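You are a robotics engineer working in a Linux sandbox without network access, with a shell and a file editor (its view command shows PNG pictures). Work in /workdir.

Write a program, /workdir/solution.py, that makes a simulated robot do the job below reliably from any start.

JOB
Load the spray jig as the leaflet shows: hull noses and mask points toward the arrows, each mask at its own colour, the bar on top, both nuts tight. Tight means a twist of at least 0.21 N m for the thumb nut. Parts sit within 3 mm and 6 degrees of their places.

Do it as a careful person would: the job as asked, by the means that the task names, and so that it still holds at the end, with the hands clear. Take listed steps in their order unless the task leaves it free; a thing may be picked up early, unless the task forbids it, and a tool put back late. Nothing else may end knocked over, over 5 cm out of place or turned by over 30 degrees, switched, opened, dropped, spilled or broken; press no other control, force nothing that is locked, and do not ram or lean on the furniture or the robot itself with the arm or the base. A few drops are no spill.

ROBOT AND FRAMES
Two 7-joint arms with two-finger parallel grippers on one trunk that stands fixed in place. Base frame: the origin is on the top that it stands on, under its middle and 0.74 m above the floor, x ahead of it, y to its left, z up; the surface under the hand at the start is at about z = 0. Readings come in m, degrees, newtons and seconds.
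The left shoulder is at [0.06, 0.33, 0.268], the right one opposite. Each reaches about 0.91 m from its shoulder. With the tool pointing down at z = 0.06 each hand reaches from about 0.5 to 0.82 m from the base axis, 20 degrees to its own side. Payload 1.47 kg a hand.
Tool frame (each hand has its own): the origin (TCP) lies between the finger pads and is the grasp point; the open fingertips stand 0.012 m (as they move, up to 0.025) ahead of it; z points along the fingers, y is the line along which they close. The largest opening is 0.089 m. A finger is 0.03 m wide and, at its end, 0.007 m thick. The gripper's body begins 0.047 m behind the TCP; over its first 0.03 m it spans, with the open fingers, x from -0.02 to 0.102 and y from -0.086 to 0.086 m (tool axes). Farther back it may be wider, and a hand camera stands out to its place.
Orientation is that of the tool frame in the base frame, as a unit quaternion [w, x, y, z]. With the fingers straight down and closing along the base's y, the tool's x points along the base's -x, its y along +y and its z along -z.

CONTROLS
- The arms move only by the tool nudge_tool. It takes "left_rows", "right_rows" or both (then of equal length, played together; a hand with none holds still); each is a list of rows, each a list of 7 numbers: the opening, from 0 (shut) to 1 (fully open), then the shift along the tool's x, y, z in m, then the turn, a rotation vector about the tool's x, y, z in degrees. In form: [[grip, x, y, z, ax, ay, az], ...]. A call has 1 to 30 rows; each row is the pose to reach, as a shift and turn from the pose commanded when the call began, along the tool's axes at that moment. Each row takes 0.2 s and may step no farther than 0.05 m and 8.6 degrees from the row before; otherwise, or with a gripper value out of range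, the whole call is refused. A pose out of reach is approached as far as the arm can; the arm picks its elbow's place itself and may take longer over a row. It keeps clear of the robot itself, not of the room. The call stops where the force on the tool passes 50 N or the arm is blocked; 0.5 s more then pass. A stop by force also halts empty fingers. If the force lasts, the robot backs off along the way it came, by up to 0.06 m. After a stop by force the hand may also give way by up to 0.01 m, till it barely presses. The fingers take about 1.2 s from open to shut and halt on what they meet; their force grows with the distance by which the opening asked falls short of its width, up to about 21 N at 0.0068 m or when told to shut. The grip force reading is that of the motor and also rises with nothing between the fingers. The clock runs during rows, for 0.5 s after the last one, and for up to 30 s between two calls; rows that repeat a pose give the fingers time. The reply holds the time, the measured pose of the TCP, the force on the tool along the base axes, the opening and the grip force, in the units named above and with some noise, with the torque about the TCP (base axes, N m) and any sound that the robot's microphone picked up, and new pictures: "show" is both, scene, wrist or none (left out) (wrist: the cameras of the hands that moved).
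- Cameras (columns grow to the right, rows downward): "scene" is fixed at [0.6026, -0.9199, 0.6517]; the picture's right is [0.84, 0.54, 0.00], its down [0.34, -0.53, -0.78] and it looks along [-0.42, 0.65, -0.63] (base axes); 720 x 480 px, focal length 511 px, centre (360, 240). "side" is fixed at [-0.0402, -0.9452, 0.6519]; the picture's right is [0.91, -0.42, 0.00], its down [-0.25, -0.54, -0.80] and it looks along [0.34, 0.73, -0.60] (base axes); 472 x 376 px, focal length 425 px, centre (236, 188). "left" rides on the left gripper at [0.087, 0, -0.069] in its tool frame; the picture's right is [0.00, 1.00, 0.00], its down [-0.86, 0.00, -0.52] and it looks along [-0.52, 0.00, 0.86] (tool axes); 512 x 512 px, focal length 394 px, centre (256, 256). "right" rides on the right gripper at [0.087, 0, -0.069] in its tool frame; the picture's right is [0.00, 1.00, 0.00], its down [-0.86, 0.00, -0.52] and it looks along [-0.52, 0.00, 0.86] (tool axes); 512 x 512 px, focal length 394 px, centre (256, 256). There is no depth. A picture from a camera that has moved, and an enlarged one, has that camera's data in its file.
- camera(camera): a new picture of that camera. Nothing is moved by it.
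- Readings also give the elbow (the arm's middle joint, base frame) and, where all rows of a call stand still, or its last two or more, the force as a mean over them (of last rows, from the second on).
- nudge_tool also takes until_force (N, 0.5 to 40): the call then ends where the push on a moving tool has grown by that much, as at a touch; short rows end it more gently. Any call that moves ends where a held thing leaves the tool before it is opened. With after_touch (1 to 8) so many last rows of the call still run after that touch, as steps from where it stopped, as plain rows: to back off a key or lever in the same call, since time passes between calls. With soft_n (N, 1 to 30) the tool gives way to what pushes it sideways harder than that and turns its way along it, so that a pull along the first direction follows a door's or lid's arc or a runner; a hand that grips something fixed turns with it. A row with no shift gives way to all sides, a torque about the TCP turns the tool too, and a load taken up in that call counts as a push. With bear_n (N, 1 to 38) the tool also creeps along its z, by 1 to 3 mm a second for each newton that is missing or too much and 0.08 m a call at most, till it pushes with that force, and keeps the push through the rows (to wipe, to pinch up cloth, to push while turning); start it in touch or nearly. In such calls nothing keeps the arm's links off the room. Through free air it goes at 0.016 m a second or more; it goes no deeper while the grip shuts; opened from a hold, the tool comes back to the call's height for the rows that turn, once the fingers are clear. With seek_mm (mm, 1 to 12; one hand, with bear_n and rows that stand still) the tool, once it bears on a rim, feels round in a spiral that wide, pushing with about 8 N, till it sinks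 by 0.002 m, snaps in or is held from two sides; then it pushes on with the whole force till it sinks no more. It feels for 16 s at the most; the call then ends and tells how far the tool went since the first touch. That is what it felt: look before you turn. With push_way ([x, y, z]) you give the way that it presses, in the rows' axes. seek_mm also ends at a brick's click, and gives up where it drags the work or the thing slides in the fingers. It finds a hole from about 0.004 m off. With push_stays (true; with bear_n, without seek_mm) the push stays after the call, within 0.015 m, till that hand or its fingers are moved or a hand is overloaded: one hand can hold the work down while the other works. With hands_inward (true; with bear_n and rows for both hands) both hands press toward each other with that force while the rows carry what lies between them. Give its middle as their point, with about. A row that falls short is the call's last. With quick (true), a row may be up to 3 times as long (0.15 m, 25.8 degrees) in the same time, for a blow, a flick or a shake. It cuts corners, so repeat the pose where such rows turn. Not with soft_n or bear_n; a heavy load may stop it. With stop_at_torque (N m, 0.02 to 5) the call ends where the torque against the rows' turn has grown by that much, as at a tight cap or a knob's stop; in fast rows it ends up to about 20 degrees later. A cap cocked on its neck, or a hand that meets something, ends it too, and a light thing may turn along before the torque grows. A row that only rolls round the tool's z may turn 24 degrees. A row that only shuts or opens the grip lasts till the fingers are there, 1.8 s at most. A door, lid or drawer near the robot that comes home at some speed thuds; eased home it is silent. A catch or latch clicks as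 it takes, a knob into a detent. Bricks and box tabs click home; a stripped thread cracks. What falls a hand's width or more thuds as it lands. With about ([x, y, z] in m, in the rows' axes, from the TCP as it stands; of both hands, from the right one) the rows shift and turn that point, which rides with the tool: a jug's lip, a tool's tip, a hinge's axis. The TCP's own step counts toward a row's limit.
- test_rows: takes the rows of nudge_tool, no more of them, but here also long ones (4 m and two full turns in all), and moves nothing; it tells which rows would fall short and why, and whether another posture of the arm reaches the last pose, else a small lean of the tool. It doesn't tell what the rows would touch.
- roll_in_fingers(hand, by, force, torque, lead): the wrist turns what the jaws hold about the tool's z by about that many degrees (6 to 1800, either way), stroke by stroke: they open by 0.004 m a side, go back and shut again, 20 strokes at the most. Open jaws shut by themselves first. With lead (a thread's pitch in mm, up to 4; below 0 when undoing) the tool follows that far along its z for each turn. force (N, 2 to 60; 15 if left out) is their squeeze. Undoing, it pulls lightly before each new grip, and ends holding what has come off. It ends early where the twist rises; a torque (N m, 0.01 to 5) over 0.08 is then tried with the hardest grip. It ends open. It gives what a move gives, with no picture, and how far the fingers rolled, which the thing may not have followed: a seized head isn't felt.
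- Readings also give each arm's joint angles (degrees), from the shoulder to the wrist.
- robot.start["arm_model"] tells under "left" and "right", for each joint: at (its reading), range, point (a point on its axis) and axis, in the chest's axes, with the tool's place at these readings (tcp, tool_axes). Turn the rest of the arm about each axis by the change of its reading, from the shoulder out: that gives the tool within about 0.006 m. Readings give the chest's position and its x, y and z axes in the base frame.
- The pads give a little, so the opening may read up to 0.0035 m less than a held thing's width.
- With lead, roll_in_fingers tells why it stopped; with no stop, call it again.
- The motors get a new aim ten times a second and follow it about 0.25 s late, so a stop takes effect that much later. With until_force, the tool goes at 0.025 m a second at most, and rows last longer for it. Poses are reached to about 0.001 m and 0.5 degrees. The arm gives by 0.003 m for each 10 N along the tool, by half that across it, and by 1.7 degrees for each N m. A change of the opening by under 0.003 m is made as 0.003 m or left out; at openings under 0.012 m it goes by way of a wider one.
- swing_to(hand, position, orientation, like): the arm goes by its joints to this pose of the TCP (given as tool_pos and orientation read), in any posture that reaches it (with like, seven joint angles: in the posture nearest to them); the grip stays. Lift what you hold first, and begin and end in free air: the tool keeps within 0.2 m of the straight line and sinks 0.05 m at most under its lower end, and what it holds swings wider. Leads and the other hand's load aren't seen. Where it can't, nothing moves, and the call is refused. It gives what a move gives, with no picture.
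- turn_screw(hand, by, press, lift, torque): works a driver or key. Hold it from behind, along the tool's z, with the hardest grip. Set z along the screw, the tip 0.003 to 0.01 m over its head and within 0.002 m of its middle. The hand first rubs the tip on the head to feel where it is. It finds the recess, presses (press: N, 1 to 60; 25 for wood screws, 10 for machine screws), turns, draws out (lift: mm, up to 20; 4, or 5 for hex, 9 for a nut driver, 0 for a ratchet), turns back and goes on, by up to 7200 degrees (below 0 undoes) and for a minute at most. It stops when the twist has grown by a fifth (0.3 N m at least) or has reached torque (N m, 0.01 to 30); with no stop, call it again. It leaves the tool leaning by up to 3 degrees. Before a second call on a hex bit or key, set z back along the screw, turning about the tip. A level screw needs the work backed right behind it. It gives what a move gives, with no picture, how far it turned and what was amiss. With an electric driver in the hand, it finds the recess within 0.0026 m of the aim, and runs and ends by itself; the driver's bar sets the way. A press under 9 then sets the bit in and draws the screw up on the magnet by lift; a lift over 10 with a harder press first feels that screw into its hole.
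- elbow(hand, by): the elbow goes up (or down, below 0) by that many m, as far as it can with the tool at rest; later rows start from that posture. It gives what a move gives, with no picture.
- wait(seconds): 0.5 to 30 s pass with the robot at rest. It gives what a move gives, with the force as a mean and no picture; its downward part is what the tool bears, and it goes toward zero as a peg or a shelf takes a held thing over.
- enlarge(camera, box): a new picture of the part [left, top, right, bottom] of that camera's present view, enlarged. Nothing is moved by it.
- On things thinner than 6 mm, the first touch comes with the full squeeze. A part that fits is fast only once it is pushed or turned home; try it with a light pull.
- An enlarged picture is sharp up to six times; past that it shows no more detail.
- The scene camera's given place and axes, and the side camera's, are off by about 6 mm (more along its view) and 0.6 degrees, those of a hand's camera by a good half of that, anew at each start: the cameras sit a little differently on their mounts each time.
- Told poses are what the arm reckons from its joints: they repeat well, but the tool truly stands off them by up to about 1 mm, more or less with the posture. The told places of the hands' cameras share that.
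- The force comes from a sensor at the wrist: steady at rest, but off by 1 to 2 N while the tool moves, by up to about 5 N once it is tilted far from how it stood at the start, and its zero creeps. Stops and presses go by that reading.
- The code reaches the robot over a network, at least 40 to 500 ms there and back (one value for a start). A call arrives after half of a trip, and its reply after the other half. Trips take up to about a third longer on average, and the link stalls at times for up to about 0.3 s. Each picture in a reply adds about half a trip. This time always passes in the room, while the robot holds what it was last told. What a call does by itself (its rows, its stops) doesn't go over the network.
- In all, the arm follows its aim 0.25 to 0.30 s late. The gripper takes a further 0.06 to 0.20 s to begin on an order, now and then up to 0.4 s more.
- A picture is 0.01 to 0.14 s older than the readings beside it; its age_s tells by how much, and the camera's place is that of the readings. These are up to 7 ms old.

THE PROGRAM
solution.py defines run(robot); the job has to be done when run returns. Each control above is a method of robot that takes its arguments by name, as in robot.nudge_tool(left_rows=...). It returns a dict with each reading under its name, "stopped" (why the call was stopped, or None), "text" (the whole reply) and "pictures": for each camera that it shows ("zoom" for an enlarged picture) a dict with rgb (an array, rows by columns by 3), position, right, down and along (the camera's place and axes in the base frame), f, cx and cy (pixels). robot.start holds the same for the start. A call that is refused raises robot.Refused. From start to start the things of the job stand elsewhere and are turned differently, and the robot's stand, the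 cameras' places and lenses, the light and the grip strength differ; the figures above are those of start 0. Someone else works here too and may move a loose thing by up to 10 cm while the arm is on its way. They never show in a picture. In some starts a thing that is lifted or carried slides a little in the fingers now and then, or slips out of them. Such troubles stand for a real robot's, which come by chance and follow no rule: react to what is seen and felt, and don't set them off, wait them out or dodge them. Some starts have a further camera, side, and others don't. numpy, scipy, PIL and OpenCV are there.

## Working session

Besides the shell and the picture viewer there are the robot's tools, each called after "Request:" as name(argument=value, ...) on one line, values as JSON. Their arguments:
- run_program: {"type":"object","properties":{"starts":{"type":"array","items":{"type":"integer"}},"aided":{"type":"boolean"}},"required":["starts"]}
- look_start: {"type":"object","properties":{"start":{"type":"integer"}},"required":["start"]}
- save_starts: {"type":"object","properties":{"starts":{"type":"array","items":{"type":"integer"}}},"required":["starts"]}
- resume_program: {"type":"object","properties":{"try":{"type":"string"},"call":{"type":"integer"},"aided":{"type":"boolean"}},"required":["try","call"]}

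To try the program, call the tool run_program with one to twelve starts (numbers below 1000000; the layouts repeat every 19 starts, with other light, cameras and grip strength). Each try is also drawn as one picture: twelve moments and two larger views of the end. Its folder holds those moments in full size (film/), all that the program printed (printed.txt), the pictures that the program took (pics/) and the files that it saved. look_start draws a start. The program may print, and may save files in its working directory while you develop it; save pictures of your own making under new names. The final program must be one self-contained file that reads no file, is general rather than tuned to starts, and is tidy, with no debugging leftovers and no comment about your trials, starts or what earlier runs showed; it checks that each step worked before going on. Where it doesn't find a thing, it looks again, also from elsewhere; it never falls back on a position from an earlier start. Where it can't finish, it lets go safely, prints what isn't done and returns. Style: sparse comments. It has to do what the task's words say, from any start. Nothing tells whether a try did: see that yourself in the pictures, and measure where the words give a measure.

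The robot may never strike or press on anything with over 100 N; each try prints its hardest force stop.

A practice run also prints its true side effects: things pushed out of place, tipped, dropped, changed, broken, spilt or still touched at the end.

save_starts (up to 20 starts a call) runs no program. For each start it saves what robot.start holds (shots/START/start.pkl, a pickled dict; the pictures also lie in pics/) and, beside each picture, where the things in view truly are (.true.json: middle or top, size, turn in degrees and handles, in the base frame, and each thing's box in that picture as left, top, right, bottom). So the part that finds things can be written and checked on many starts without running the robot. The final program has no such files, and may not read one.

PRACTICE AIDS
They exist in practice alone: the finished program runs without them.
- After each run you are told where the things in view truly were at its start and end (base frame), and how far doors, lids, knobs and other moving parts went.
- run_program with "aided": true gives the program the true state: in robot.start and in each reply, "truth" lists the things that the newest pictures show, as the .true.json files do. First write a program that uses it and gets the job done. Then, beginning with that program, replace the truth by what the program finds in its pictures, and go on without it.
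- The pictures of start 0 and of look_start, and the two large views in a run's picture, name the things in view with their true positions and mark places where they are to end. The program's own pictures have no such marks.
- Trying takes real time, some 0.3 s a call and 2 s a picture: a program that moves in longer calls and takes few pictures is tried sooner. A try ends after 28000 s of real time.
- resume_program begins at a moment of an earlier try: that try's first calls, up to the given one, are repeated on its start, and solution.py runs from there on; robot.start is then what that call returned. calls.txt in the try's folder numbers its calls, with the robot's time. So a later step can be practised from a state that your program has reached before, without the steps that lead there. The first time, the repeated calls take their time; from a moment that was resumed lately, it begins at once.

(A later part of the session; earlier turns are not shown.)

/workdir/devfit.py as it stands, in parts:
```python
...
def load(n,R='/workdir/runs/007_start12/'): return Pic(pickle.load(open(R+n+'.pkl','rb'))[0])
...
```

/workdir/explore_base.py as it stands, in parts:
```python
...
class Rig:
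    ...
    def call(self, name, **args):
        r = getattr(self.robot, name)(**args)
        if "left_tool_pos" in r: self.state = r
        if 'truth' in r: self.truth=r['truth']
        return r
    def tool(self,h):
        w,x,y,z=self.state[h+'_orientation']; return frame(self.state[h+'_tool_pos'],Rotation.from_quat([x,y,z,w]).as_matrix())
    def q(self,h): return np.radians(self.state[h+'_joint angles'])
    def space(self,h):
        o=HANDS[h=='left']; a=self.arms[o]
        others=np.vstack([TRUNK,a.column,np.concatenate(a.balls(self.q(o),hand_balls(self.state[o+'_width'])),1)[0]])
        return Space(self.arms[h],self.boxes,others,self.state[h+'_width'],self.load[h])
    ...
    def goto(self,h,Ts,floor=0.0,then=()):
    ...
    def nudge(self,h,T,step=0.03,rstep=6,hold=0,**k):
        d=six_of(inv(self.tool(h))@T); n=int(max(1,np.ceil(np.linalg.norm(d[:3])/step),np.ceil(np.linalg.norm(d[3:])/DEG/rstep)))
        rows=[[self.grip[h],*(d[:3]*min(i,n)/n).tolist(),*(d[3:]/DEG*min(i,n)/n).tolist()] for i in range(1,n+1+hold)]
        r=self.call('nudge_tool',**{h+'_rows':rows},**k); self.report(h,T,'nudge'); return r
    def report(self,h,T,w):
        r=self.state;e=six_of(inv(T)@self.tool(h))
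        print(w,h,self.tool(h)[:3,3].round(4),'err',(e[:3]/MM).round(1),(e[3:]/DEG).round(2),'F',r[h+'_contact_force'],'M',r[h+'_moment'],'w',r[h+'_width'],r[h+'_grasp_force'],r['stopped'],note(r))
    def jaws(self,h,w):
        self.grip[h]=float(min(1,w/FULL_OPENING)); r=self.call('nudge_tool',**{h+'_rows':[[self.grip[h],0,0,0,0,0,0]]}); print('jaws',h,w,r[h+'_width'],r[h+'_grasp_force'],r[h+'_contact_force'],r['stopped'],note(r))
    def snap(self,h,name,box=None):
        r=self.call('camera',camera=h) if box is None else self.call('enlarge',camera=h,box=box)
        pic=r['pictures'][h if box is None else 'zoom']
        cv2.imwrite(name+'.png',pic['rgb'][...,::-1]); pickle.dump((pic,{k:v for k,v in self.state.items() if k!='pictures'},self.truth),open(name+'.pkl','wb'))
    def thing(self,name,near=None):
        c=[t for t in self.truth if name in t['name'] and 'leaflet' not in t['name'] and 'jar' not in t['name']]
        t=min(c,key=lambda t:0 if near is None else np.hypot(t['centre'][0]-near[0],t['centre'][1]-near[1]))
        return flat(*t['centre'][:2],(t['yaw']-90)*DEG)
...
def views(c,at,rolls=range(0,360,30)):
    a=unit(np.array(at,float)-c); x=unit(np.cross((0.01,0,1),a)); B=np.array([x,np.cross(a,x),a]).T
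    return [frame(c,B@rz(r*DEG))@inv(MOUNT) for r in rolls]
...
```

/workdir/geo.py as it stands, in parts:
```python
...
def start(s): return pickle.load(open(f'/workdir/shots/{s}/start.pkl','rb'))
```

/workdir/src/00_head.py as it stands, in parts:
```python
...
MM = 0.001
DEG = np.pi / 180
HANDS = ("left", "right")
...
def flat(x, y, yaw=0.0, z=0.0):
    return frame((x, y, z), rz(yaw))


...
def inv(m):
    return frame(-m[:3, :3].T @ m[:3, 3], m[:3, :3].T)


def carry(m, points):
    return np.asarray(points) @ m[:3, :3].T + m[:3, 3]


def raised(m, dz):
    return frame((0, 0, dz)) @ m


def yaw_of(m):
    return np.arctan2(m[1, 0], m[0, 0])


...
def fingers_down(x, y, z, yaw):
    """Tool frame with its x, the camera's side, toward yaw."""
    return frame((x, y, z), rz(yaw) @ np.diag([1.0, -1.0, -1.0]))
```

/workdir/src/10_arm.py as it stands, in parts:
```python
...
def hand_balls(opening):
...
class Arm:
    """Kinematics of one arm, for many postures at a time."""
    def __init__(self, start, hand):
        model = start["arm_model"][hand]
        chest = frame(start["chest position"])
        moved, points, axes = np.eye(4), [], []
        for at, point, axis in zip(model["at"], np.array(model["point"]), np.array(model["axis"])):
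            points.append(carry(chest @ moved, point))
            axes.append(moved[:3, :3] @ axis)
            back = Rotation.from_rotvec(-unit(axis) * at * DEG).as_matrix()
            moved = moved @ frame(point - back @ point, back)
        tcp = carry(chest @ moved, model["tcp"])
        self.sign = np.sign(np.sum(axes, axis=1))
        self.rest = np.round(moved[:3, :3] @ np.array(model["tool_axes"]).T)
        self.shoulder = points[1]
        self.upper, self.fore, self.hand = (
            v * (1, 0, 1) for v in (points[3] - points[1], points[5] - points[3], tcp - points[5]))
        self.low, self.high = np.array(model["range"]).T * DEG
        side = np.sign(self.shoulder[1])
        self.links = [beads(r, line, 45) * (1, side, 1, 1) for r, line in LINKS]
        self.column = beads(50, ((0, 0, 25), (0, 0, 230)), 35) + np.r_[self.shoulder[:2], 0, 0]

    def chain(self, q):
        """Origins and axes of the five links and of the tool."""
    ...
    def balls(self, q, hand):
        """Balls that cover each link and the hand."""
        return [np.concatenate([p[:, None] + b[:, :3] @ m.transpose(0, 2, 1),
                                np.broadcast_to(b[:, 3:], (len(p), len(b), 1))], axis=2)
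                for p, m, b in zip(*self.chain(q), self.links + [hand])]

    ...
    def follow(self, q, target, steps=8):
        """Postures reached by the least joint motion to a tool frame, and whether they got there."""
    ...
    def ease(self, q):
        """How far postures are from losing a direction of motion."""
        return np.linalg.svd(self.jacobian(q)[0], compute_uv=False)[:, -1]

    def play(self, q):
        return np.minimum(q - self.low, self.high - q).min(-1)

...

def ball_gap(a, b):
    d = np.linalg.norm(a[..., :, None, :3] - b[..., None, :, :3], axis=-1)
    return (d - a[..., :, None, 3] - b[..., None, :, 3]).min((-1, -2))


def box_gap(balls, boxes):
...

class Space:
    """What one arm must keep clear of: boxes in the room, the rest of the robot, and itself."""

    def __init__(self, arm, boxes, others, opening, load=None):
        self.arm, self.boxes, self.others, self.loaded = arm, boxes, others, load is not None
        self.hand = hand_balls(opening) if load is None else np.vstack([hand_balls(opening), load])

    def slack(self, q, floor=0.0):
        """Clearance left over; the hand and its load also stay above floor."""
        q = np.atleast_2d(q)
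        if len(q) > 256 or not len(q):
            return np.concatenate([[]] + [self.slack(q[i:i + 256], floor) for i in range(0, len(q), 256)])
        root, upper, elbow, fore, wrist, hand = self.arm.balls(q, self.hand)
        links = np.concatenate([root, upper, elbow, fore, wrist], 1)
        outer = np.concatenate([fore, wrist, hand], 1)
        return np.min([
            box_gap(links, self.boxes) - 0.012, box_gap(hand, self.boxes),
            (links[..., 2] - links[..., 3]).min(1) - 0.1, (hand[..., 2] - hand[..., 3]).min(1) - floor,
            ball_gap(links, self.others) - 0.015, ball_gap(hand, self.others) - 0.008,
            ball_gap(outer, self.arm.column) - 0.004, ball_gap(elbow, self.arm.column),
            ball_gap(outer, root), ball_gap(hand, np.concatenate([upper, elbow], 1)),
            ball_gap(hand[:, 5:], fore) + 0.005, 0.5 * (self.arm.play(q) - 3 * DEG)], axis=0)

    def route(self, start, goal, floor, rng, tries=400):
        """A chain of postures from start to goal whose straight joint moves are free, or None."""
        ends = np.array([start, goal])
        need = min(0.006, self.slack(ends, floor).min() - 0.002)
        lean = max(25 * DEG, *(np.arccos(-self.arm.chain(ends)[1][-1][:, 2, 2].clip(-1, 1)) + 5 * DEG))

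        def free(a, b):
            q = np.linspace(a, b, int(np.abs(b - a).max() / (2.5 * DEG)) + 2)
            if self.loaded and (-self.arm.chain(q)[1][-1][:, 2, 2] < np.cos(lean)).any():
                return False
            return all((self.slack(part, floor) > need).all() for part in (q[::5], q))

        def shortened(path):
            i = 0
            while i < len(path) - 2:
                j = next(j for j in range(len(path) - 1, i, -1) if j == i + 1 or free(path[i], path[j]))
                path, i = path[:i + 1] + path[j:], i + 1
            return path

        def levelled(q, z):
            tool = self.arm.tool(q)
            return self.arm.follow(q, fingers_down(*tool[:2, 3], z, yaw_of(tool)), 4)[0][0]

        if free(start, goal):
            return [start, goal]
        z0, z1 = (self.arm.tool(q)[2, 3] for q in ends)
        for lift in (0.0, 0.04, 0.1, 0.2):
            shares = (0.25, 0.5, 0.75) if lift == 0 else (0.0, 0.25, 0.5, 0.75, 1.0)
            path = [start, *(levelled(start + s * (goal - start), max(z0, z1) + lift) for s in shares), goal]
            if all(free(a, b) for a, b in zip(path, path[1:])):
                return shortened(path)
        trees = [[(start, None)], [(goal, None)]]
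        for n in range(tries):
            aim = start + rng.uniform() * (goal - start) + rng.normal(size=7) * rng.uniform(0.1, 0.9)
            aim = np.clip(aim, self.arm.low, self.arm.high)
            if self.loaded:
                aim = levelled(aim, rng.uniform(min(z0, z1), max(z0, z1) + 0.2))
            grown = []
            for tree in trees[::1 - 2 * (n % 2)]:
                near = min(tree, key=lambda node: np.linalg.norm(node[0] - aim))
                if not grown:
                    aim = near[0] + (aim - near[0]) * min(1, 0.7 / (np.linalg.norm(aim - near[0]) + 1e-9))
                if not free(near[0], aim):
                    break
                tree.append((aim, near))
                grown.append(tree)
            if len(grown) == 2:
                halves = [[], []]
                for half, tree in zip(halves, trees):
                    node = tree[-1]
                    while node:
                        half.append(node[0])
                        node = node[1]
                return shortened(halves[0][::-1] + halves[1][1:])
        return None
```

View /workdir/v/b.png

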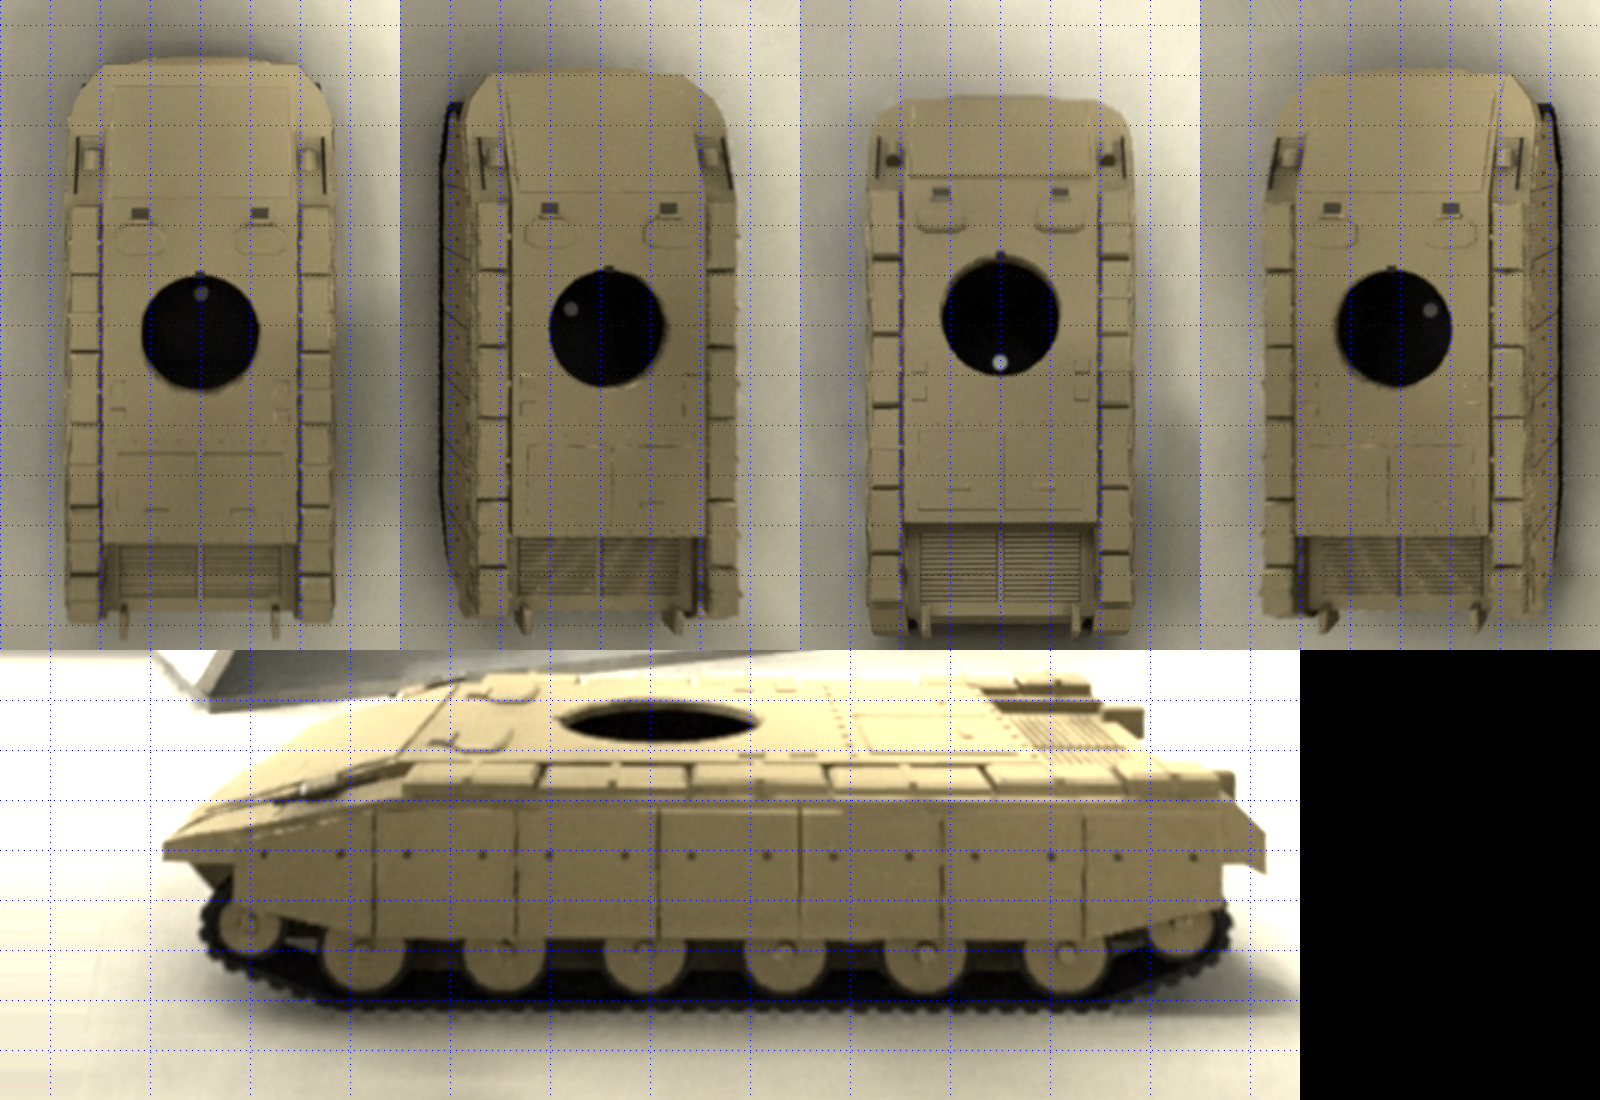

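```bash
cd /workdir && cat > main.py <<'E'
def run(robot):
    g=Rig(robot)
    g.boxes[-1]=(g.boxes[-1][0],np.array([0.014,0.225,0.175]))
    J=g.thing('jig')@flat(-0.005,0)
    things=[t for t in g.truth]
    def pose(t): return flat(*t['centre'][:2],(t['yaw']-90)*DEG)
    def grasp(x,z,flip): return fingers_down(x,0,z,flip*np.pi)
    def settle(h,T,n=2):
        for i in range(n): g.nudge(h,T,hold=1)
    def pick(h,P,G,w,name):
        g.jaws(h,w)
        g.goto(h,raised(P@G,0.09),0.09,[P@G]); g.call('wait',seconds=0.5); g.snap(h,name+'_pre')
        g.nudge(h,raised(P@G,0.035),hold=1); g.nudge(h,P@G,until_force=5); g.jaws(h,0); g.nudge(h,raised(P@G,0.11)); g.call('wait',seconds=0.5); g.report(h,raised(P@G,0.11),'lifted')
    def show(name):
        print('  TRUTH',[(t['name'][:8],(carry(inv(J),t['centre'])/MM).round(1).tolist(),t['yaw'],t['tilt'],t.get('foot_top_z')) for t in g.truth if name in t['name'] and 'leaf' not in t['name']])
    g.goto('right',[fingers_down(0.3,-0.3,0.4,y*DEG) for y in range(0,360,45)],0.2)
    h='left'
    hulls=[pose(t)@flat(0.004,0) for t in things if 'cast' in t['name']]
    for i,(P,y,err,soft) in enumerate(zip(hulls,(-0.09,0,0.09),((0,0),(0.002,0.002),(0.002,-0.002)),({},{},{'soft_n':1.5}))):
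        G=grasp(-0.017,0.010+0.0218,i%2)
        pick(h,P,G,0.066,f'h{i}')
        D=J@flat(err[0],y+err[1],0,0.014)@G
        g.goto(h,raised(D,0.075),0.11,[D]); g.call('wait',seconds=0.5); g.snap(h,f'h{i}_hover')
        g.nudge(h,raised(D,0.015),hold=1); g.snap(h,f'h{i}_low')
        g.nudge(h,raised(D,-0.003),step=0.003,until_force=5,**soft); g.call('wait',seconds=0.5); g.report(h,D,'seat')
        g.jaws(h,0.056); g.nudge(h,raised(g.tool(h),0.09),hold=1); g.snap(h,f'h{i}_after'); show('cast'); show('jig')
    g.goto('left',[fingers_down(0.3,0.42,0.4,y*DEG) for y in range(0,360,45)],0.1)
    h='right'
    for i,(c,y,err,soft) in enumerate(zip(('green','brown','white'),(-0.09,0,0.09),((0,0),(0.002,0.002),(0.002,-0.002)),({},{},{'soft_n':1.5}))):
        g.snap(h,'tmp')
        P=pose([t for t in list(g.truth)+things if c+' spray' in t['name']][0])
        G=grasp(0,0.0145+0.0248,i%2)
        pick(h,P,G,0.04,f'm{i}')
        D=J@flat(err[0],y+err[1],0,0.0275)@G
        g.goto(h,raised(D,0.065),0.12,[D]); g.call('wait',seconds=0.5); g.snap(h,f'm{i}_hover')
        g.nudge(h,raised(D,0.015),hold=1); g.snap(h,f'm{i}_low')
        g.nudge(h,raised(D,-0.004),step=0.003,until_force=5,**soft); g.call('wait',seconds=0.5); g.report(h,D,'seat')
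        g.jaws(h,0.03); g.nudge(h,raised(g.tool(h),0.09),hold=1); g.snap(h,f'm{i}_after'); show('mask'); show('jig')
    P=pose([t for t in things if 'bar' in t['name']][0])@flat(0,0,np.pi/2)
    G=grasp(0,0.002+0.0245,0)
    pick(h,P,G,0.04,'b')
    D=J@flat(0,0,np.pi/2,0.0565)@G
    g.nudge(h,raised(D,0.075),hold=2); g.snap(h,'b_hover')
    g.nudge(h,raised(D,0.031),hold=2); settle(h,raised(D,0.031),1); g.snap(h,'b_low')
    if g.goto('left',views(carry(J,(0.03,-0.31,0.17)),carry(J,(0,-0.148,0.083))),0.05): g.call('wait',seconds=0.5); g.snap('left','b_watch')
    g.nudge(h,raised(D,-0.003),step=0.003,until_force=6); g.call('wait',seconds=0.5); g.report(h,D,'seat'); g.snap('left','b_watch2')
    g.jaws(h,0.04); g.nudge(h,raised(g.tool(h),0.1),hold=1); g.snap(h,'b_after'); show('bar'); show('jig')
    g.goto('left',[fingers_down(0.3,0.42,0.4,y*DEG) for y in range(0,360,45)],0.05)
    t=min((t for t in things if 'nut' in t['name']),key=lambda t:t['centre'][1]); P=flat(*t['centre'][:2],np.pi)
    G=grasp(0,0.003+0.0241,0)
    pick(h,P,G,0.05,'n')
    D=J@flat(0,0.148,0,0.083)@G
    g.goto(h,raised(D,0.04),0.12,[D]); g.call('wait',seconds=0.5); g.snap(h,'n_hover')
    g.nudge(h,raised(D,0.004),hold=2); g.snap(h,'n_low')
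    g.nudge(h,raised(D,-0.006),step=0.002,until_force=4); g.call('wait',seconds=0.5); g.report(h,D,'seat')
    for i in range(5):
        q0=g.q(h); r=g.call('roll_in_fingers',hand=h,by=1800 if i else 360,lead=1.25,torque=0.3); g.report(h,D,'roll'); print(r['t'],np.degrees(g.q(h)-q0),{k:v for k,v in r.items() if not k.startswith(('left','right','chest','text','truth'))}); g.snap(h,f'n_roll{i}'); show('nut')
        if r['stopped']: break
    g.jaws(h,0.05); g.nudge(h,raised(g.tool(h),0.1),hold=1); g.snap(h,'n_after'); show('nut')
E
cat src/00_head.py src/10_arm.py explore_base.py main.py > solution.py
```

```text
(no output)
```

Request:
run_program(starts=[1], aided=true)

```text
start 1: the program crashed; ended at 84 s after 59 calls; force stops 0; side effects: jig hull2 is still touched; picture: runs/008_start1/film.png
truly, at the start (base frame, m): spray jig middle [0.312, 0.08, 0.041], turned -90.0 degrees; plain sand casting middle [0.514, 0.414, 0.011], turned 90.0 degrees; green spray mask middle [0.242, -0.318, 0.015], turned -30.0 degrees; plain sand casting middle [0.241, 0.362, 0.011], turned -49.0 degrees; brown spray mask middle [0.257, -0.179, 0.015], turned 2.0 degrees; plain sand casting middle [0.423, 0.557, 0.011], turned 86.0 degrees; white spray mask middle [0.352, -0.253, 0.015], turned 12.0 degrees; clamp bar middle [0.446, 0.08, 0.006], turned -92.0 degrees; thumb nut middle [0.379, 0.348, 0.008], turned -71.0 degrees; thumb nut middle [0.373, -0.143, 0.008], turned 57.0 degrees; spray jig leaflet middle [0.615, 0.08, 0.133], turned -90.0 degrees; green paint jar middle [0.656, -0.24, 0.036], turned -102.0 degrees; brown paint jar middle [0.668, -0.315, 0.036], turned -88.0 degrees; white paint jar middle [0.656, -0.39, 0.036], turned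 -74.0 degrees
truly, at the end (base frame, m): spray jig middle [0.312, 0.08, 0.041], turned -90.0 degrees; plain sand casting middle [0.322, 0.17, 0.025], turned -90.0 degrees; green spray mask middle [0.242, -0.318, 0.015], turned -30.0 degrees; plain sand casting middle [0.319, 0.08, 0.025], turned -90.0 degrees; brown spray mask middle [0.257, -0.179, 0.015], turned 2.0 degrees; plain sand casting middle [0.422, 0.557, 0.122], turned 86.0 degrees; white spray mask middle [0.352, -0.253, 0.015], turned 12.0 degrees; clamp bar middle [0.446, 0.08, 0.006], turned -92.0 degrees; thumb nut middle [0.379, 0.348, 0.008], turned -71.0 degrees; thumb nut middle [0.373, -0.143, 0.008], turned 57.0 degrees
 pose now lies on the row's line, as far along as the tool got
seat left [0.3321 0.0789 0.0522] err [ 0.1 -0.9 -6.4] [-0.11  0.11  0.  ] F [-0.1, 1.1, -0.4] M [-0.05, 0.0, 0.02] w 0.0496 21.6 None 
jaws left 0.056 0.0561 0.0 [-0.1, 0.4, -0.2] None 
nudge left [0.3319 0.0781 0.1422] err [ 0.3 -0.2  0.1] [0. 0. 0.] F [0.0, 0.2, -0.4] M [-0.04, -0.01, 0.0] w 0.0561 0.1 None 
  TRUTH [('plain sa', [-5.0, -90.0, 25.0], -90.0, 0, [0.014, 0.036]), ('plain sa', [-2.0, 0.0, 25.0], -90.0, 0, [0.014, 0.036]), ('plain sa', [-106.0, -477.0, 11.0], 86.0, 0, [0.0, 0.022])]
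  TRUTH [('spray ji', [5.0, 0.0, 41.0], -90.0, 0, [0.0, 0.083])]
jaws left 0.066 0.066 0.0 [-0.1, 0.4, 0.0] None 
 swing left [146. -41. -98. 119. 136. -66. -25.] dq 56.0 miss 0.8 dt 2.2 None 
 swing left [ 130.  -25. -109.  119.  151.  -56.   32.] dq 56.0 miss 0.6 dt 1.9 None 
 swing left [ 129.  -26. -132.  111.  159.  -55.   93.] dq 61.0 miss 1.1 dt 2.1 None 
 swing left [ 129.  -27. -155.  102.  167.  -54.  155.] dq 61.0 miss 5.5 dt 2.2 None 
nudge left [0.4094 0.5581 0.0663] err [-0.6 -0.1  0.5] [-0.11  0.12  0.13] F [0.0, 0.3, 0.0] M [-0.05, 0.0, 0.0] w 0.066 0.1 None 
nudge left [0.4107 0.5582 0.0313] err [ 0.6 -0.3  0.5] [ 0.22 -0.35 -0.33] F [-0.3, 0.3, 0.2] M [-0.04, -0.04, 0.01] w 0.066 0.0 None 
jaws left 0 0.0496 21.5 [0.2, 0.4, 0.0] None 
nudge left [0.4093 0.5575 0.1427] err [-0.7  0.5 -0.9] [0.12 0.11 0.24] F [0.1, 0.2, -0.9] M [-0.03, 0.03, 0.0] w 0.0496 21.3 None 
lifted left [0.4094 0.5575 0.142 ] err [-0.6  0.4 -0.2] [0.12 0.11 0.24] F [0.3, 0.1, -1.0] M [-0.02, 0.06, 0.0] w 0.0496 21.7 None 
refused it found no way there; nothing moved
NO WAY left 71
Traceback (most recent call last):
  File "solution.py", line 440, in run
    g.nudge(h,raised(D,0.015),hold=1); g.snap(h,f'h{i}_low')
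    ~~~~~~~^^^^^^^^^^^^^^^^^^^^^^^^^^
  File "solution.py", line 396, in nudge
    r=self.call('nudge_tool',**{h+'_rows':rows},**k); self.report(h,T,'nudge'); return r
  File "solution.py", line 356, in call
    r = getattr(self.robot, name)(**args)
Refused: the rows must be a list of 1 to 30 entries
```

```bash
cd /workdir && grep -v "^ swing" runs/008_start1/printed.txt | cut -c1-330 | head -30; tail -8 runs/008_start1/calls.txt | cut -c1-300
```

```text
jaws left 0.066 0.066 0.1 [0.0, 0.1, 0.0] None 
nudge left [0.5003 0.415  0.0665] err [-0.7 -1.   0.3] [ 0.23 -0.11 -0.34] F [0.0, 0.4, -0.1] M [-0.06, -0.01, 0.0] w 0.066 0.1 None 
nudge left [0.5011 0.4134 0.0318] err [0.1 0.6 0. ] [-0.11  0.23  0.23] F [0.2, 0.2, 0.1] M [-0.02, 0.02, 0.0] w 0.066 0.0 None 
jaws left 0 0.0496 21.7 [-0.3, 0.2, 0.3] None 
nudge left [0.5015 0.4144 0.1418] err [ 0.5 -0.4  0. ] [-0.11  0.11 -0.34] F [0.2, 0.2, -1.1] M [-0.03, 0.03, 0.0] w 0.0496 21.8 None 
lifted left [0.5016 0.4144 0.1417] err [ 0.6 -0.4  0.1] [-0.11  0.11 -0.34] F [0.0, 0.3, -1.0] M [-0.04, 0.02, 0.0] w 0.0496 21.7 None 
nudge left [0.334  0.1692 0.061 ] err [ 0.  -0.8 -0.2] [-0.34 -0.    0.  ] F [-0.1, 0.1, -0.7] M [-0.02, -0.02, 0.01] w 0.0496 21.8 None 
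nudge left [0.3346 0.1699 0.0458] err [-0.6 -0.1 -3. ] [0. 0. 0.] F [0.1, 0.1, 0.2] M [0.02, 0.08, 0.01] w 0.0496 21.7 stopped in row 7 (left hand): the force on the tool changed by as much as was asked; the commanded pose now lies on the row's line, as far along as the tool got stopped in row 7 (left hand): the force on the too
seat left [0.3347 0.1699 0.0458] err [-0.7 -0.1  0. ] [0. 0. 0.] F [0.2, 0.0, 0.0] M [-0.01, 0.02, 0.01] w 0.0496 21.7 None 
jaws left 0.056 0.0561 0.1 [0.0, 0.1, -0.3] None 
nudge left [0.3342 0.1703 0.1361] err [ 0.5  0.4 -0.3] [0. 0. 0.] F [0.1, 0.3, -0.4] M [-0.05, 0.01, 0.0] w 0.0561 0.0 None 
  TRUTH [('plain sa', [-5.0, -90.0, 25.0], -90.0, 0, [0.014, 0.036]), ('plain sa', [76.0, -282.0, 11.0], -49.0, 0, [0.0, 0.022]), ('plain sa', [-106.0, -477.0, 11.0], 86.0, 0, [0.0, 0.022])]
  TRUTH [('spray ji', [5.0, 0.0, 41.0], -90.0, 0, [0.0, 0.083])]
jaws left 0.066 0.066 0.0 [0.2, 0.2, 0.0] None 
nudge left [0.2511 0.3703 0.0665] err [0.1 0.4 0.3] [-0.15  0.07  0.29] F [0.1, 0.6, 0.1] M [-0.09, 0.02, 0.01] w 0.066 0.1 None 
nudge left [0.2508 0.3707 0.0323] err [ 0.1 -0.1 -0.5] [-0.19  0.17 -0.11] F [0.1, 0.3, 0.2] M [-0.05, 0.01, 0.01] w 0.066 0.1 None 
jaws left 0 0.05 21.1 [0.3, -0.1, 1.2] None 
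nudge left [0.2507 0.3707 0.142 ] err [ 0.  -0.2 -0.2] [-0.03 -0.25 -0.11] F [0.2, 0.1, -1.0] M [-0.01, 0.02, 0.0] w 0.05 21.7 None 
lifted left [0.2509 0.3707 0.1415] err [ 0.2 -0.1  0.3] [ 0.12 -0.32 -0.11] F [0.0, 0.1, -0.8] M [0.0, -0.01, 0.0] w 0.05 21.2 None 
nudge left [0.3325 0.0781 0.0608] err [ 0.5 -0.1  0. ] [-0.23  0.23 -0.11] F [0.1, 0.3, -0.7] M [-0.04, 0.0, 0.01] w 0.05 21.7 None 
nudge left [0.332  0.079  0.0519] err [ 0.  -1.  -9.1] [-0.11  0.11  0.  ] F [0.1, 1.4, -0.6] M [-0.03, 0.02, 0.03] w 0.0496 21.2 stopped in row 6 (left hand): the force on the tool changed by as much as was asked; the commanded pose now lies on the row's line, as far along as the tool got stopped in row 6 (left hand): the force
seat left [0.3321 0.0789 0.0522] err [ 0.1 -0.9 -6.4] [-0.11  0.11  0.  ] F [-0.1, 1.1, -0.4] M [-0.05, 0.0, 0.02] w 0.0496 21.6 None 
jaws left 0.056 0.0561 0.0 [-0.1, 0.4, -0.2] None 
nudge left [0.3319 0.0781 0.1422] err [ 0.3 -0.2  0.1] [0. 0. 0.] F [0.0, 0.2, -0.4] M [-0.04, -0.01, 0.0] w 0.0561 0.1 None 
  TRUTH [('plain sa', [-5.0, -90.0, 25.0], -90.0, 0, [0.014, 0.036]), ('plain sa', [-2.0, 0.0, 25.0], -90.0, 0, [0.014, 0.036]), ('plain sa', [-106.0, -477.0, 11.0], 86.0, 0, [0.0, 0.022])]
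  TRUTH [('spray ji', [5.0, 0.0, 41.0], -90.0, 0, [0.0, 0.083])]
jaws left 0.066 0.066 0.0 [-0.1, 0.4, 0.0] None 
nudge left [0.4094 0.5581 0.0663] err [-0.6 -0.1  0.5] [-0.11  0.12  0.13] F [0.0, 0.3, 0.0] M [-0.05, 0.0, 0.0] w 0.066 0.1 None 
nudge left [0.4107 0.5582 0.0313] err [ 0.6 -0.3  0.5] [ 0.22 -0.35 -0.33] F [-0.3, 0.3, 0.2] M [-0.04, -0.04, 0.01] w 0.066 0.0 None 
jaws left 0 0.0496 21.5 [0.2, 0.4, 0.0] None 
50 69.8 s camera
51 71.2 s nudge_tool
52 73.3 s nudge_tool
53 75.1 s nudge_tool
54 76.6 s nudge_tool
55 77.7 s wait
56 83.2 s wait
57 83.4 s camera
```

```bash
cd /workdir && cat > t6.py <<'E'
src=open('src/00_head.py').read()+open('src/10_arm.py').read()+open('explore_base.py').read()
exec(src)
class R:
    class Refused(Exception): pass
R.start=pickle.load(open('shots/1/start.pkl','rb'))
pic,st,tr=pickle.load(open('runs/008_start1/h2_pre.pkl','rb'))
import json,glob
R.start['truth']=[dict(name='green paint jar',centre=[.656,-.24,.036]),dict(name='spray jig leaflet',centre=[.615,.08,.133],yaw=-90)]
g=Rig(R); g.state=st; a=g.arms['left']
q=a.follow(g.q('left'),raised(g.tool('left'),0.02))[0][0]; st['left_joint angles']=np.degrees(q); st['left_width']=.05
def sw(h,q,T=None):
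    q0=g.q(h); Q=np.linspace(q0,q,9); P=a.chain(Q)[0][-1]
    print(np.degrees(q).round(0),'slack',g.space(h).slack(Q).min().round(3),'z',P[:,2].round(3),'tilt',np.degrees(np.arccos(-a.chain(Q)[1][-1][:,2,2])).max().round(0)); st['left_joint angles']=np.degrees(q)
g.swing=sw
J=flat(.312,.08,np.pi)@flat(-.005,0); D=J@flat(.002,.088,0,.014)@fingers_down(-.017,0,.0318,0)
print(np.degrees(q).round(0), st['right_joint angles']); g.goto('left',raised(D,.075),.11,[D])
E
python3 t6.py
```

```text
[ 124.  -26. -149.  101.  165.  -57.  157.] [69.1, -55.7, -28.3, 122.1, -24.3, 108.4, -135.8]
[ 78.   2. -61.  99. 164. -57. 111.] slack 0.038 z [0.142 0.182 0.222 0.26  0.292 0.317 0.332 0.337 0.331] tilt 28.0
[ 32.  30.  27.  97. 164. -56.  65.] slack 0.068 z [0.331 0.315 0.291 0.261 0.227 0.193 0.162 0.137 0.121] tilt 28.0
```

```bash
cd /workdir && cat > main.py <<'E'
def run(robot):
    print([k for k in robot.start.keys()])
    S0=pickle.loads(MODEL) if 0 else None
    st=dict(robot.start); st['arm_model']=ARM
    class R2: pass
    arms={h:Arm(st,h) for h in HANDS}; a=arms['left']
    q0=np.radians(st['left_joint angles']); print(st['left_joint angles'])
    def sw(q):
        q=np.radians(q); T=a.tool(q); x,y,z,w=Rotation.from_matrix(T[:3,:3]).as_quat()
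        try:
            r=robot.swing_to(hand='left',position=T[:3,3].tolist(),orientation=[float(v) for v in(w,x,y,z)],like=np.degrees(q).tolist()); print('ok',np.degrees(q).round(),r['left_joint angles'],r['t'],r['stopped']); return True
        except robot.Refused as e: print('refused',np.degrees(q).round(),e); return False
    A=np.degrees(q0); B=np.array([32,30,27,97,164,-56,65.])
    for s in (1,.5,.45,.55,.4,.6,.3,.7,.2):
        if sw(A+s*(B-A)): sw(A)
E
python3 - <<'E'
import pickle
s=pickle.load(open('/workdir/shots/1/start.pkl','rb'))
open('/workdir/v/arm.py','w').write('ARM='+repr(s['arm_model'])+'\n'); print(s['arm_model']['left']['range'])
E
cat src/00_head.py src/10_arm.py explore_base.py v/arm.py main.py > solution.py
```

```text
[[-175.0, 175.0], [-116.0, 118.0], [-175.0, 175.0], [-3.0, 181.0], [-175.0, 175.0], [-95.0, 178.0], [-175.0, 175.0]]
```

Request:
resume_program(try="008_start1", call=55, aided=true)

```text
start 1: the program ran to its end; ended at 86 s after 11 calls; force stops 0; side effects: jig hull2 is still touched; picture: runs/009_start1/film.png
truly, at the start (base frame, m): spray jig middle [0.312, 0.08, 0.041], turned -90.0 degrees; plain sand casting middle [0.514, 0.414, 0.011], turned 90.0 degrees; green spray mask middle [0.242, -0.318, 0.015], turned -30.0 degrees; plain sand casting middle [0.241, 0.362, 0.011], turned -49.0 degrees; brown spray mask middle [0.257, -0.179, 0.015], turned 2.0 degrees; plain sand casting middle [0.423, 0.557, 0.011], turned 86.0 degrees; white spray mask middle [0.352, -0.253, 0.015], turned 12.0 degrees; clamp bar middle [0.446, 0.08, 0.006], turned -92.0 degrees; thumb nut middle [0.379, 0.348, 0.008], turned -71.0 degrees; thumb nut middle [0.373, -0.143, 0.008], turned 57.0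 degrees; spray jig leaflet middle [0.615, 0.08, 0.133], turned -90.0 degrees; green paint jar middle [0.656, -0.24, 0.036], turned -102.0 degrees; brown paint jar middle [0.668, -0.315, 0.036], turned -88.0 degrees; white paint jar middle [0.656, -0.39, 0.036], turned -74.0 degrees
truly, at the end (base frame, m): spray jig middle [0.312, 0.08, 0.041], turned -90.0 degrees; plain sand casting middle [0.322, 0.17, 0.025], turned -90.0 degrees; green spray mask middle [0.242, -0.318, 0.015], turned -30.0 degrees; plain sand casting middle [0.319, 0.08, 0.025], turned -90.0 degrees; brown spray mask middle [0.257, -0.179, 0.015], turned 2.0 degrees; plain sand casting middle [0.423, 0.556, 0.122], turned 86.0 degrees; white spray mask middle [0.352, -0.253, 0.015], turned 12.0 degrees; clamp bar middle [0.446, 0.08, 0.006], turned -92.0 degrees; thumb nut middle [0.379, 0.348, 0.008], turned -71.0 degrees; thumb nut middle [0.373, -0.143, 0.008], turned 57.0 degrees
['stopped', 'text', 't', 'left_tool_pos', 'left_orientation', 'left_contact_force', 'left_mean force', 'left_moment', 'left_width', 'left_grasp_force', 'left_joint angles', 'left_elbow', 'right_tool_pos', 'right_orientation', 'right_contact_force', 'right_mean force', 'right_moment', 'right_width', 'right_grasp_force', 'right_joint angles', 'right_elbow', 'chest position', 'chest axes', 'truth', 'pictures', 'arm_model']
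[120.2, -27.2, -143.5, 101.2, 161.2, -57.6, 159.6]
refused [ 32.  30.  27.  97. 164. -56.  65.] it found no way there; nothing moved
refused [ 76.   1. -58.  99. 163. -57. 112.] it found no way there; nothing moved
refused [ 81.  -1. -67.  99. 162. -57. 117.] it found no way there; nothing moved
refused [ 72.   4. -50.  99. 163. -57. 108.] it found no way there; nothing moved
refused [ 85.  -4. -75. 100. 162. -57. 122.] it found no way there; nothing moved
refused [ 67.   7. -41.  99. 163. -57. 103.] it found no way there; nothing moved
ok [ 94. -10. -92. 100. 162. -57. 131.] [92.5, -11.1, -90.1, 100.3, 160.3, -57.1, 132.6] 80.5 None
ok [ 120.  -27. -144.  101.  161.  -58.  160.] [117.5, -28.3, -139.5, 101.2, 158.7, -58.2, 161.8] 83.1 None
refused [ 58.  13. -24.  98. 163. -56.  93.] it found no way there; nothing moved
ok [ 103.  -16. -109.  100.  162.  -57.  141.] [100.6, -17.3, -105.6, 100.6, 158.8, -57.8, 143.4] 84.8 None
ok [ 120.  -27. -144.  101.  161.  -58.  160.] [116.3, -28.6, -137.6, 101.6, 157.6, -58.3, 162.8] 86.2 None
```

```bash
cd /workdir && cat >> t6.py <<'E'
A=np.array([120.2, -27.2, -143.5, 101.2, 161.2, -57.6, 159.6]); B=np.array([32,30,27,97,164,-56,65.])
for s in np.arange(0,1.01,.1):
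    q=np.radians(A+s*(B-A)); P,M=a.chain(q); print(round(s,1),'tcp',P[-1][0].round(3),'z',M[-1][0][:,2].round(2),'elbow',P[2][0].round(3),'wrist',P[3][0].round(3),'ease',a.ease(q).round(3))
E
python3 t6.py | tail -11
```

```text
0.0 tcp [0.41  0.557 0.142] z [ 0.  0. -1.] elbow [0.173 0.463 0.509] wrist [0.482 0.578 0.389] ease [0.107]
0.1 tcp [0.452 0.518 0.208] z [ 0.17  0.03 -0.99] elbow [0.149 0.442 0.529] wrist [0.484 0.524 0.464] ease [0.086]
0.2 tcp [0.479 0.467 0.27 ] z [ 0.3   0.06 -0.95] elbow [0.129 0.413 0.545] wrist [0.478 0.455 0.528] ease [0.059]
0.3 tcp [0.494 0.406 0.316] z [ 0.39  0.09 -0.92] elbow [0.116 0.38  0.556] wrist [0.467 0.374 0.571] ease [0.03]
0.4 tcp [0.5   0.337 0.338] z [ 0.45  0.12 -0.89] elbow [0.11  0.343 0.561] wrist [0.456 0.286 0.588] ease [0.021]
0.5 tcp [0.499 0.265 0.334] z [ 0.47  0.13 -0.87] elbow [0.112 0.307 0.56 ] wrist [0.446 0.199 0.578] ease [0.045]
0.6 tcp [0.489 0.197 0.305] z [ 0.45  0.14 -0.88] elbow [0.121 0.274 0.554] wrist [0.436 0.119 0.546] ease [0.068]
0.7 tcp [0.469 0.135 0.259] z [ 0.39  0.13 -0.91] elbow [0.137 0.246 0.543] wrist [0.425 0.05  0.499] ease [0.087]
0.8 tcp [0.436 0.081 0.205] z [ 0.29  0.1  -0.95] elbow [0.158 0.226 0.529] wrist [ 0.41  -0.004  0.447] ease [0.101]
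0.9 tcp [0.39  0.033 0.156] z [ 0.16  0.06 -0.98] elbow [0.181 0.214 0.514] wrist [ 0.389 -0.046  0.402] ease [0.111]
1.0 tcp [ 0.336 -0.01   0.125] z [ 0.01 -0.01 -1.  ] elbow [0.206 0.211 0.498] wrist [ 0.366 -0.076  0.373] ease [0.108]
```

```bash
cd /workdir && python3 - <<'E'
import re
s=open('src/10_arm.py').read()
i=s.index('class Space:')
s=s[:i]+'''class Space:
    """What one arm must keep clear of: tall boxes in the room, the rest of the robot, and itself."""

    def __init__(self, arm, boxes, others, hand):
        self.arm, self.boxes, self.others, self.hand = arm, boxes, others, hand

    def slack(self, q, floor=-1.0):
        """Clearance left over; the hand and its load also stay above floor."""
        q = np.atleast_2d(q)
        if len(q) > 128 or not len(q):
            return np.concatenate([[]] + [self.slack(q[i:i + 128], floor) for i in range(0, len(q), 128)])
        root, upper, elbow, fore, wrist, hand = self.arm.balls(q, self.hand)
        links = np.concatenate([root, upper, elbow, fore, wrist], 1)
        outer = np.concatenate([fore, wrist, hand], 1)
        return np.min([
            box_gap(links, self.boxes) - 0.012, box_gap(hand, self.boxes) - 0.006,
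            (links[..., 2] - links[..., 3]).min(1) - 0.1, (hand[..., 2] - hand[..., 3]).min(1) - floor,
            ball_gap(links, self.others) - 0.015, ball_gap(hand, self.others) - 0.008,
            ball_gap(outer, self.arm.column) - 0.004, ball_gap(elbow, self.arm.column),
            ball_gap(outer, root), ball_gap(hand, np.concatenate([upper, elbow], 1)),
            ball_gap(hand[:, 5:], fore) + 0.005, 0.5 * (self.arm.play(q) - 3 * DEG)], axis=0)

    def strain(self, q):
        """How undesirable postures are; infinite where they collide."""
        slack = self.slack(q)
        cost = 120 * np.maximum(0, 0.035 - slack) + 40 * np.maximum(0, 0.09 - self.arm.ease(q))
        cost += 0.25 * (q[:, [0, 2, 4]] ** 2).sum(1) + 3 * np.maximum(0, 25 * DEG - self.arm.play(q))
        return np.where(slack > 0, cost, np.inf)

    def trace(self, q, frames):
        """Where postures end up after the tool has gone through frames, and their worst strain on the way."""
        q, worst = np.array(np.atleast_2d(q)), np.zeros(len(np.atleast_2d(q)))
        for target in frames:
            alive = np.flatnonzero(worst < np.inf)
            if not len(alive):
                break
            q[alive], there = self.arm.follow(q[alive], target, 1)
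            worst[alive] = np.where(there, np.maximum(worst[alive], self.strain(q[alive])), np.inf)
        return q, worst

    def route(self, start, goal, floor, rng, direct=True, tries=300):
        """A chain of postures from start to goal whose straight joint moves are free, or None."""
        need = min(0.008, self.slack([start, goal], floor).min() - 0.002)

        def free(a, b):
            q = np.linspace(a, b, int(np.abs(b - a).max() / (2.5 * DEG)) + 2)
            return all((self.slack(part, floor) > need).all() for part in (q[::5], q))

        def shortened(path):
            i = 0
            while direct and i < len(path) - 2:
                j = next(j for j in range(len(path) - 1, i, -1) if j == i + 1 or free(path[i], path[j]))
                path, i = path[:i + 1] + path[j:], i + 1
            return path

        def levelled(q, z):
            tool = self.arm.tool(q)
            return self.arm.follow(q, fingers_down(*tool[:2, 3], z, yaw_of(tool)), 4)[0][0]

        if direct and free(start, goal):
            return [start, goal]
        top = max(self.arm.tool(q)[2, 3] for q in (start, goal))
        for lift in (0.0, 0.05, 0.12, 0.2) if direct else ():
            shares = (0.25, 0.5, 0.75) if lift == 0 else (0.0, 0.25, 0.5, 0.75, 1.0)
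            path = [start, *(levelled(start + s * (goal - start), top + lift) for s in shares), goal]
            if all(free(a, b) for a, b in zip(path, path[1:])):
                return shortened(path)
        trees = [[(start, None)], [(goal, None)]]
        for n in range(tries):
            aim = start + rng.uniform() * (goal - start) + rng.normal(size=7) * rng.uniform(0.1, 0.9)
            aim = np.clip(aim, self.arm.low, self.arm.high)
            grown = []
            for tree in trees[::1 - 2 * (n % 2)]:
                near = min(tree, key=lambda node: np.linalg.norm(node[0] - aim))
                if not grown:
                    aim = near[0] + (aim - near[0]) * min(1, 0.7 / (np.linalg.norm(aim - near[0]) + 1e-9))
                if not free(near[0], aim):
                    break
                tree.append((aim, near))
                grown.append(tree)
            if len(grown) == 2:
                halves = [[], []]
                for half, tree in zip(halves, trees):
                    node = tree[-1]
                    while node:
                        half.append(node[0])
                        node = node[1]
                return shortened(halves[0][::-1] + halves[1][1:])
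        return None

'''
s=s.replace('''def ball_gap(a, b):
    d = np.linalg.norm(a[..., :, None, :3] - b[..., None, :, :3], axis=-1)
    return (d - a[..., :, None, 3] - b[..., None, :, 3]).min((-1, -2))
''','''def ball_gap(a, b):
    p, q = a[..., :3], np.swapaxes(b[..., :3], -1, -2)
    square = (p * p).sum(-1)[..., None] + (q * q).sum(-2)[..., None, :] - 2 * p @ q
    return (np.sqrt(np.maximum(square, 0)) - a[..., :, None, 3] - b[..., None, :, 3]).min((-1, -2))
''')
open('src/10_arm.py','w').write(s)
E
cat > t7.py <<'E'
exec(open('src/00_head.py').read()+open('src/10_arm.py').read())
import pickle,time,json,glob
np.set_printoptions(precision=3,suppress=True,linewidth=200)
s=pickle.load(open('shots/0/start.pkl','rb'))
for h in HANDS:
    a=Arm(s,h)
    for q in ([0,-25,0,75,0,100,0],[0,-15,0,80,0,95,0],[0,-10,0,90,0,100,0],[0,-30,0,80,0,110,0],[0,-20,0,60,0,80,0]):
        q=np.radians(q); P,M=a.chain(q); B=np.concatenate(a.balls(q,hand_balls(.089)),1)[0]
        print(h,np.degrees(q),'tcp',P[-1][0],'z',M[-1][0][:,2],'x',M[-1][0][:,0],'elbow',P[2][0],'wrist',P[3][0],'ymax',(B[:,1]+B[:,3]).max().round(3),(B[:,1]-B[:,3]).min().round(3))
for i in range(19):
    T={t['name']:t for f in glob.glob(f'shots/{i}/pics/*true.json') for t in (lambda j:j if isinstance(j,list) else j.get('things',j))(json.load(open(f)))}
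    print(i,[(n[:5],T[n]['centre'][:2]) for n in T if 'jar' in n or 'leaflet' in n or n=='spray jig'],[n for n in T if not any(k in n for k in('jar','leaflet','spray','cast','nut','bar'))])
E
python3 t7.py
```

```text
left [  0. -25.   0.  75.   0. 100.   0.] tcp [0.386 0.33  0.659] z [ 0.5    0.    -0.866] x [0.866 0.    0.5  ] elbow [-0.016  0.33   0.556] wrist [0.196 0.33  0.835] ymax 0.463 0.185
left [  0. -15.   0.  80.   0.  95.   0.] tcp [0.468 0.33  0.574] z [ 0.342  0.    -0.94 ] x [0.94  0.    0.342] elbow [0.035 0.33  0.565] wrist [0.313 0.33  0.78 ] ymax 0.463 0.185
left [  0. -10.   0.  90.   0. 100.   0.] tcp [0.461 0.33  0.455] z [ 0.  0. -1.] x [1. 0. 0.] elbow [0.061 0.33  0.566] wrist [0.385 0.33  0.701] ymax 0.463 0.185
left [  0. -30.   0.  80.   0. 110.   0.] tcp [0.327 0.33  0.622] z [ 0.342  0.    -0.94 ] x [0.94  0.    0.342] elbow [-0.041  0.33   0.548] wrist [0.172 0.33  0.828] ymax 0.463 0.185
left [  0. -20.   0.  60.   0.  80.   0.] tcp [0.422 0.33  0.816] z [ 0.866  0.    -0.5  ] x [0.5   0.    0.866] elbow [0.009 0.33  0.561] wrist [0.17  0.33  0.873] ymax 0.463 0.185
right [  0. -25.   0.  75.   0. 100.   0.] tcp [ 0.386 -0.33   0.659] z [ 0.5    0.    -0.866] x [0.866 0.    0.5  ] elbow [-0.016 -0.33   0.556] wrist [ 0.196 -0.33   0.835] ymax -0.185 -0.463
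right [  0. -15.   0.  80.   0.  95.   0.] tcp [ 0.468 -0.33   0.574] z [ 0.342  0.    -0.94 ] x [0.94  0.    0.342] elbow [ 0.035 -0.33   0.565] wrist [ 0.313 -0.33   0.78 ] ymax -0.185 -0.463
right [  0. -10.   0.  90.   0. 100.   0.] tcp [ 0.461 -0.33   0.455] z [ 0.  0. -1.] x [1. 0. 0.] elbow [ 0.061 -0.33   0.566] wrist [ 0.385 -0.33   0.701] ymax -0.185 -0.463
right [  0. -30.   0.  80.   0. 110.   0.] tcp [ 0.327 -0.33   0.622] z [ 0.342  0.    -0.94 ] x [0.94  0.    0.342] elbow [-0.041 -0.33   0.548] wrist [ 0.172 -0.33   0.827] ymax -0.185 -0.463
right [  0. -20.   0.  60.   0.  80.   0.] tcp [ 0.422 -0.33   0.816] z [ 0.866  0.    -0.5  ] x [0.5   0.    0.866] elbow [ 0.009 -0.33   0.561] wrist [ 0.17  -0.33   0.873] ymax -0.185 -0.463
0 [('spray', [0.312, -0.12]), ('spray', [0.607, -0.121]), ('white', [0.656, -0.59]), ('green', [0.656, -0.44]), ('brown', [0.668, -0.515])] []
1 [('spray', [0.312, 0.08]), ('spray', [0.615, 0.08]), ('green', [0.656, -0.24]), ('brown', [0.668, -0.315]), ('white', [0.656, -0.39])] []
2 [('spray', [0.215, 0.16]), ('spray', [0.588, 0.191]), ('green', [0.656, -0.14]), ('brown', [0.668, -0.215]), ('white', [0.656, -0.29])] []
3 [('spray', [0.262, 0.13]), ('spray', [0.524, 0.189]), ('green', [0.606, -0.19]), ('brown', [0.618, -0.265]), ('white', [0.606, -0.34])] []
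4 [('spray', [0.312, 0.18]), ('spray', [0.594, 0.166]), ('green', [0.656, -0.14]), ('brown', [0.668, -0.215])] []
5 [('spray', [0.312, -0.12]), ('spray', [0.6, -0.145]), ('green', [0.656, -0.44]), ('brown', [0.668, -0.515]), ('white', [0.656, -0.59])] []
6 [('spray', [0.312, 0.18]), ('spray', [0.616, 0.142]), ('green', [0.656, -0.14]), ('brown', [0.668, -0.215]), ('white', [0.656, -0.29])] []
7 [('spray', [0.312, 0.18]), ('spray', [0.581, 0.197]), ('green', [0.656, -0.14])] []
8 [('spray', [0.262, 0.03]), ('spray', [0.565, 0.03]), ('green', [0.606, -0.29]), ('brown', [0.618, -0.365]), ('white', [0.606, -0.44])] []
9 [('spray', [0.212, -0.02]), ('spray', [0.478, 0.02]), ('white', [0.556, -0.49]), ('brown', [0.568, -0.415]), ('green', [0.556, -0.34])] []
10 [('spray', [0.312, 0.03]), ('spray', [0.615, 0.03]), ('white', [0.656, -0.44]), ('brown', [0.668, -0.365]), ('green', [0.656, -0.29])] []
11 [('spray', [0.284, 0.174]), ('spray', [0.622, 0.187]), ('green', [0.656, -0.14]), ('brown', [0.668, -0.215])] []
12 [('spray', [0.312, 0.18]), ('spray', [0.591, 0.211]), ('green', [0.656, -0.14]), ('brown', [0.668, -0.215])] []
13 [('spray', [0.235, 0.068]), ('spray', [0.59, 0.097]), ('green', [0.656, -0.24]), ('brown', [0.668, -0.315]), ('white', [0.656, -0.39])] []
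14 [('spray', [0.262, 0.18]), ('spray', [0.545, 0.195]), ('green', [0.606, -0.14]), ('brown', [0.618, -0.215]), ('white', [0.606, -0.29])] []
15 [('spray', [0.262, 0.13]), ('spray', [0.55, 0.214]), ('green', [0.606, -0.19]), ('brown', [0.618, -0.265]), ('white', [0.606, -0.34])] []
16 [('spray', [0.312, 0.18]), ('green', [0.656, -0.14]), ('brown', [0.668, -0.215]), ('spray', [0.613, 0.181]), ('white', [0.656, -0.29])] []
17 [('spray', [0.262, 0.18]), ('spray', [0.549, 0.181]), ('green', [0.606, -0.14]), ('brown', [0.618, -0.215]), ('white', [0.606, -0.29])] []
18 [('spray', [0.312, 0.13]), ('spray', [0.615, 0.13]), ('green', [0.656, -0.19]), ('brown', [0.668, -0.265])] []
```

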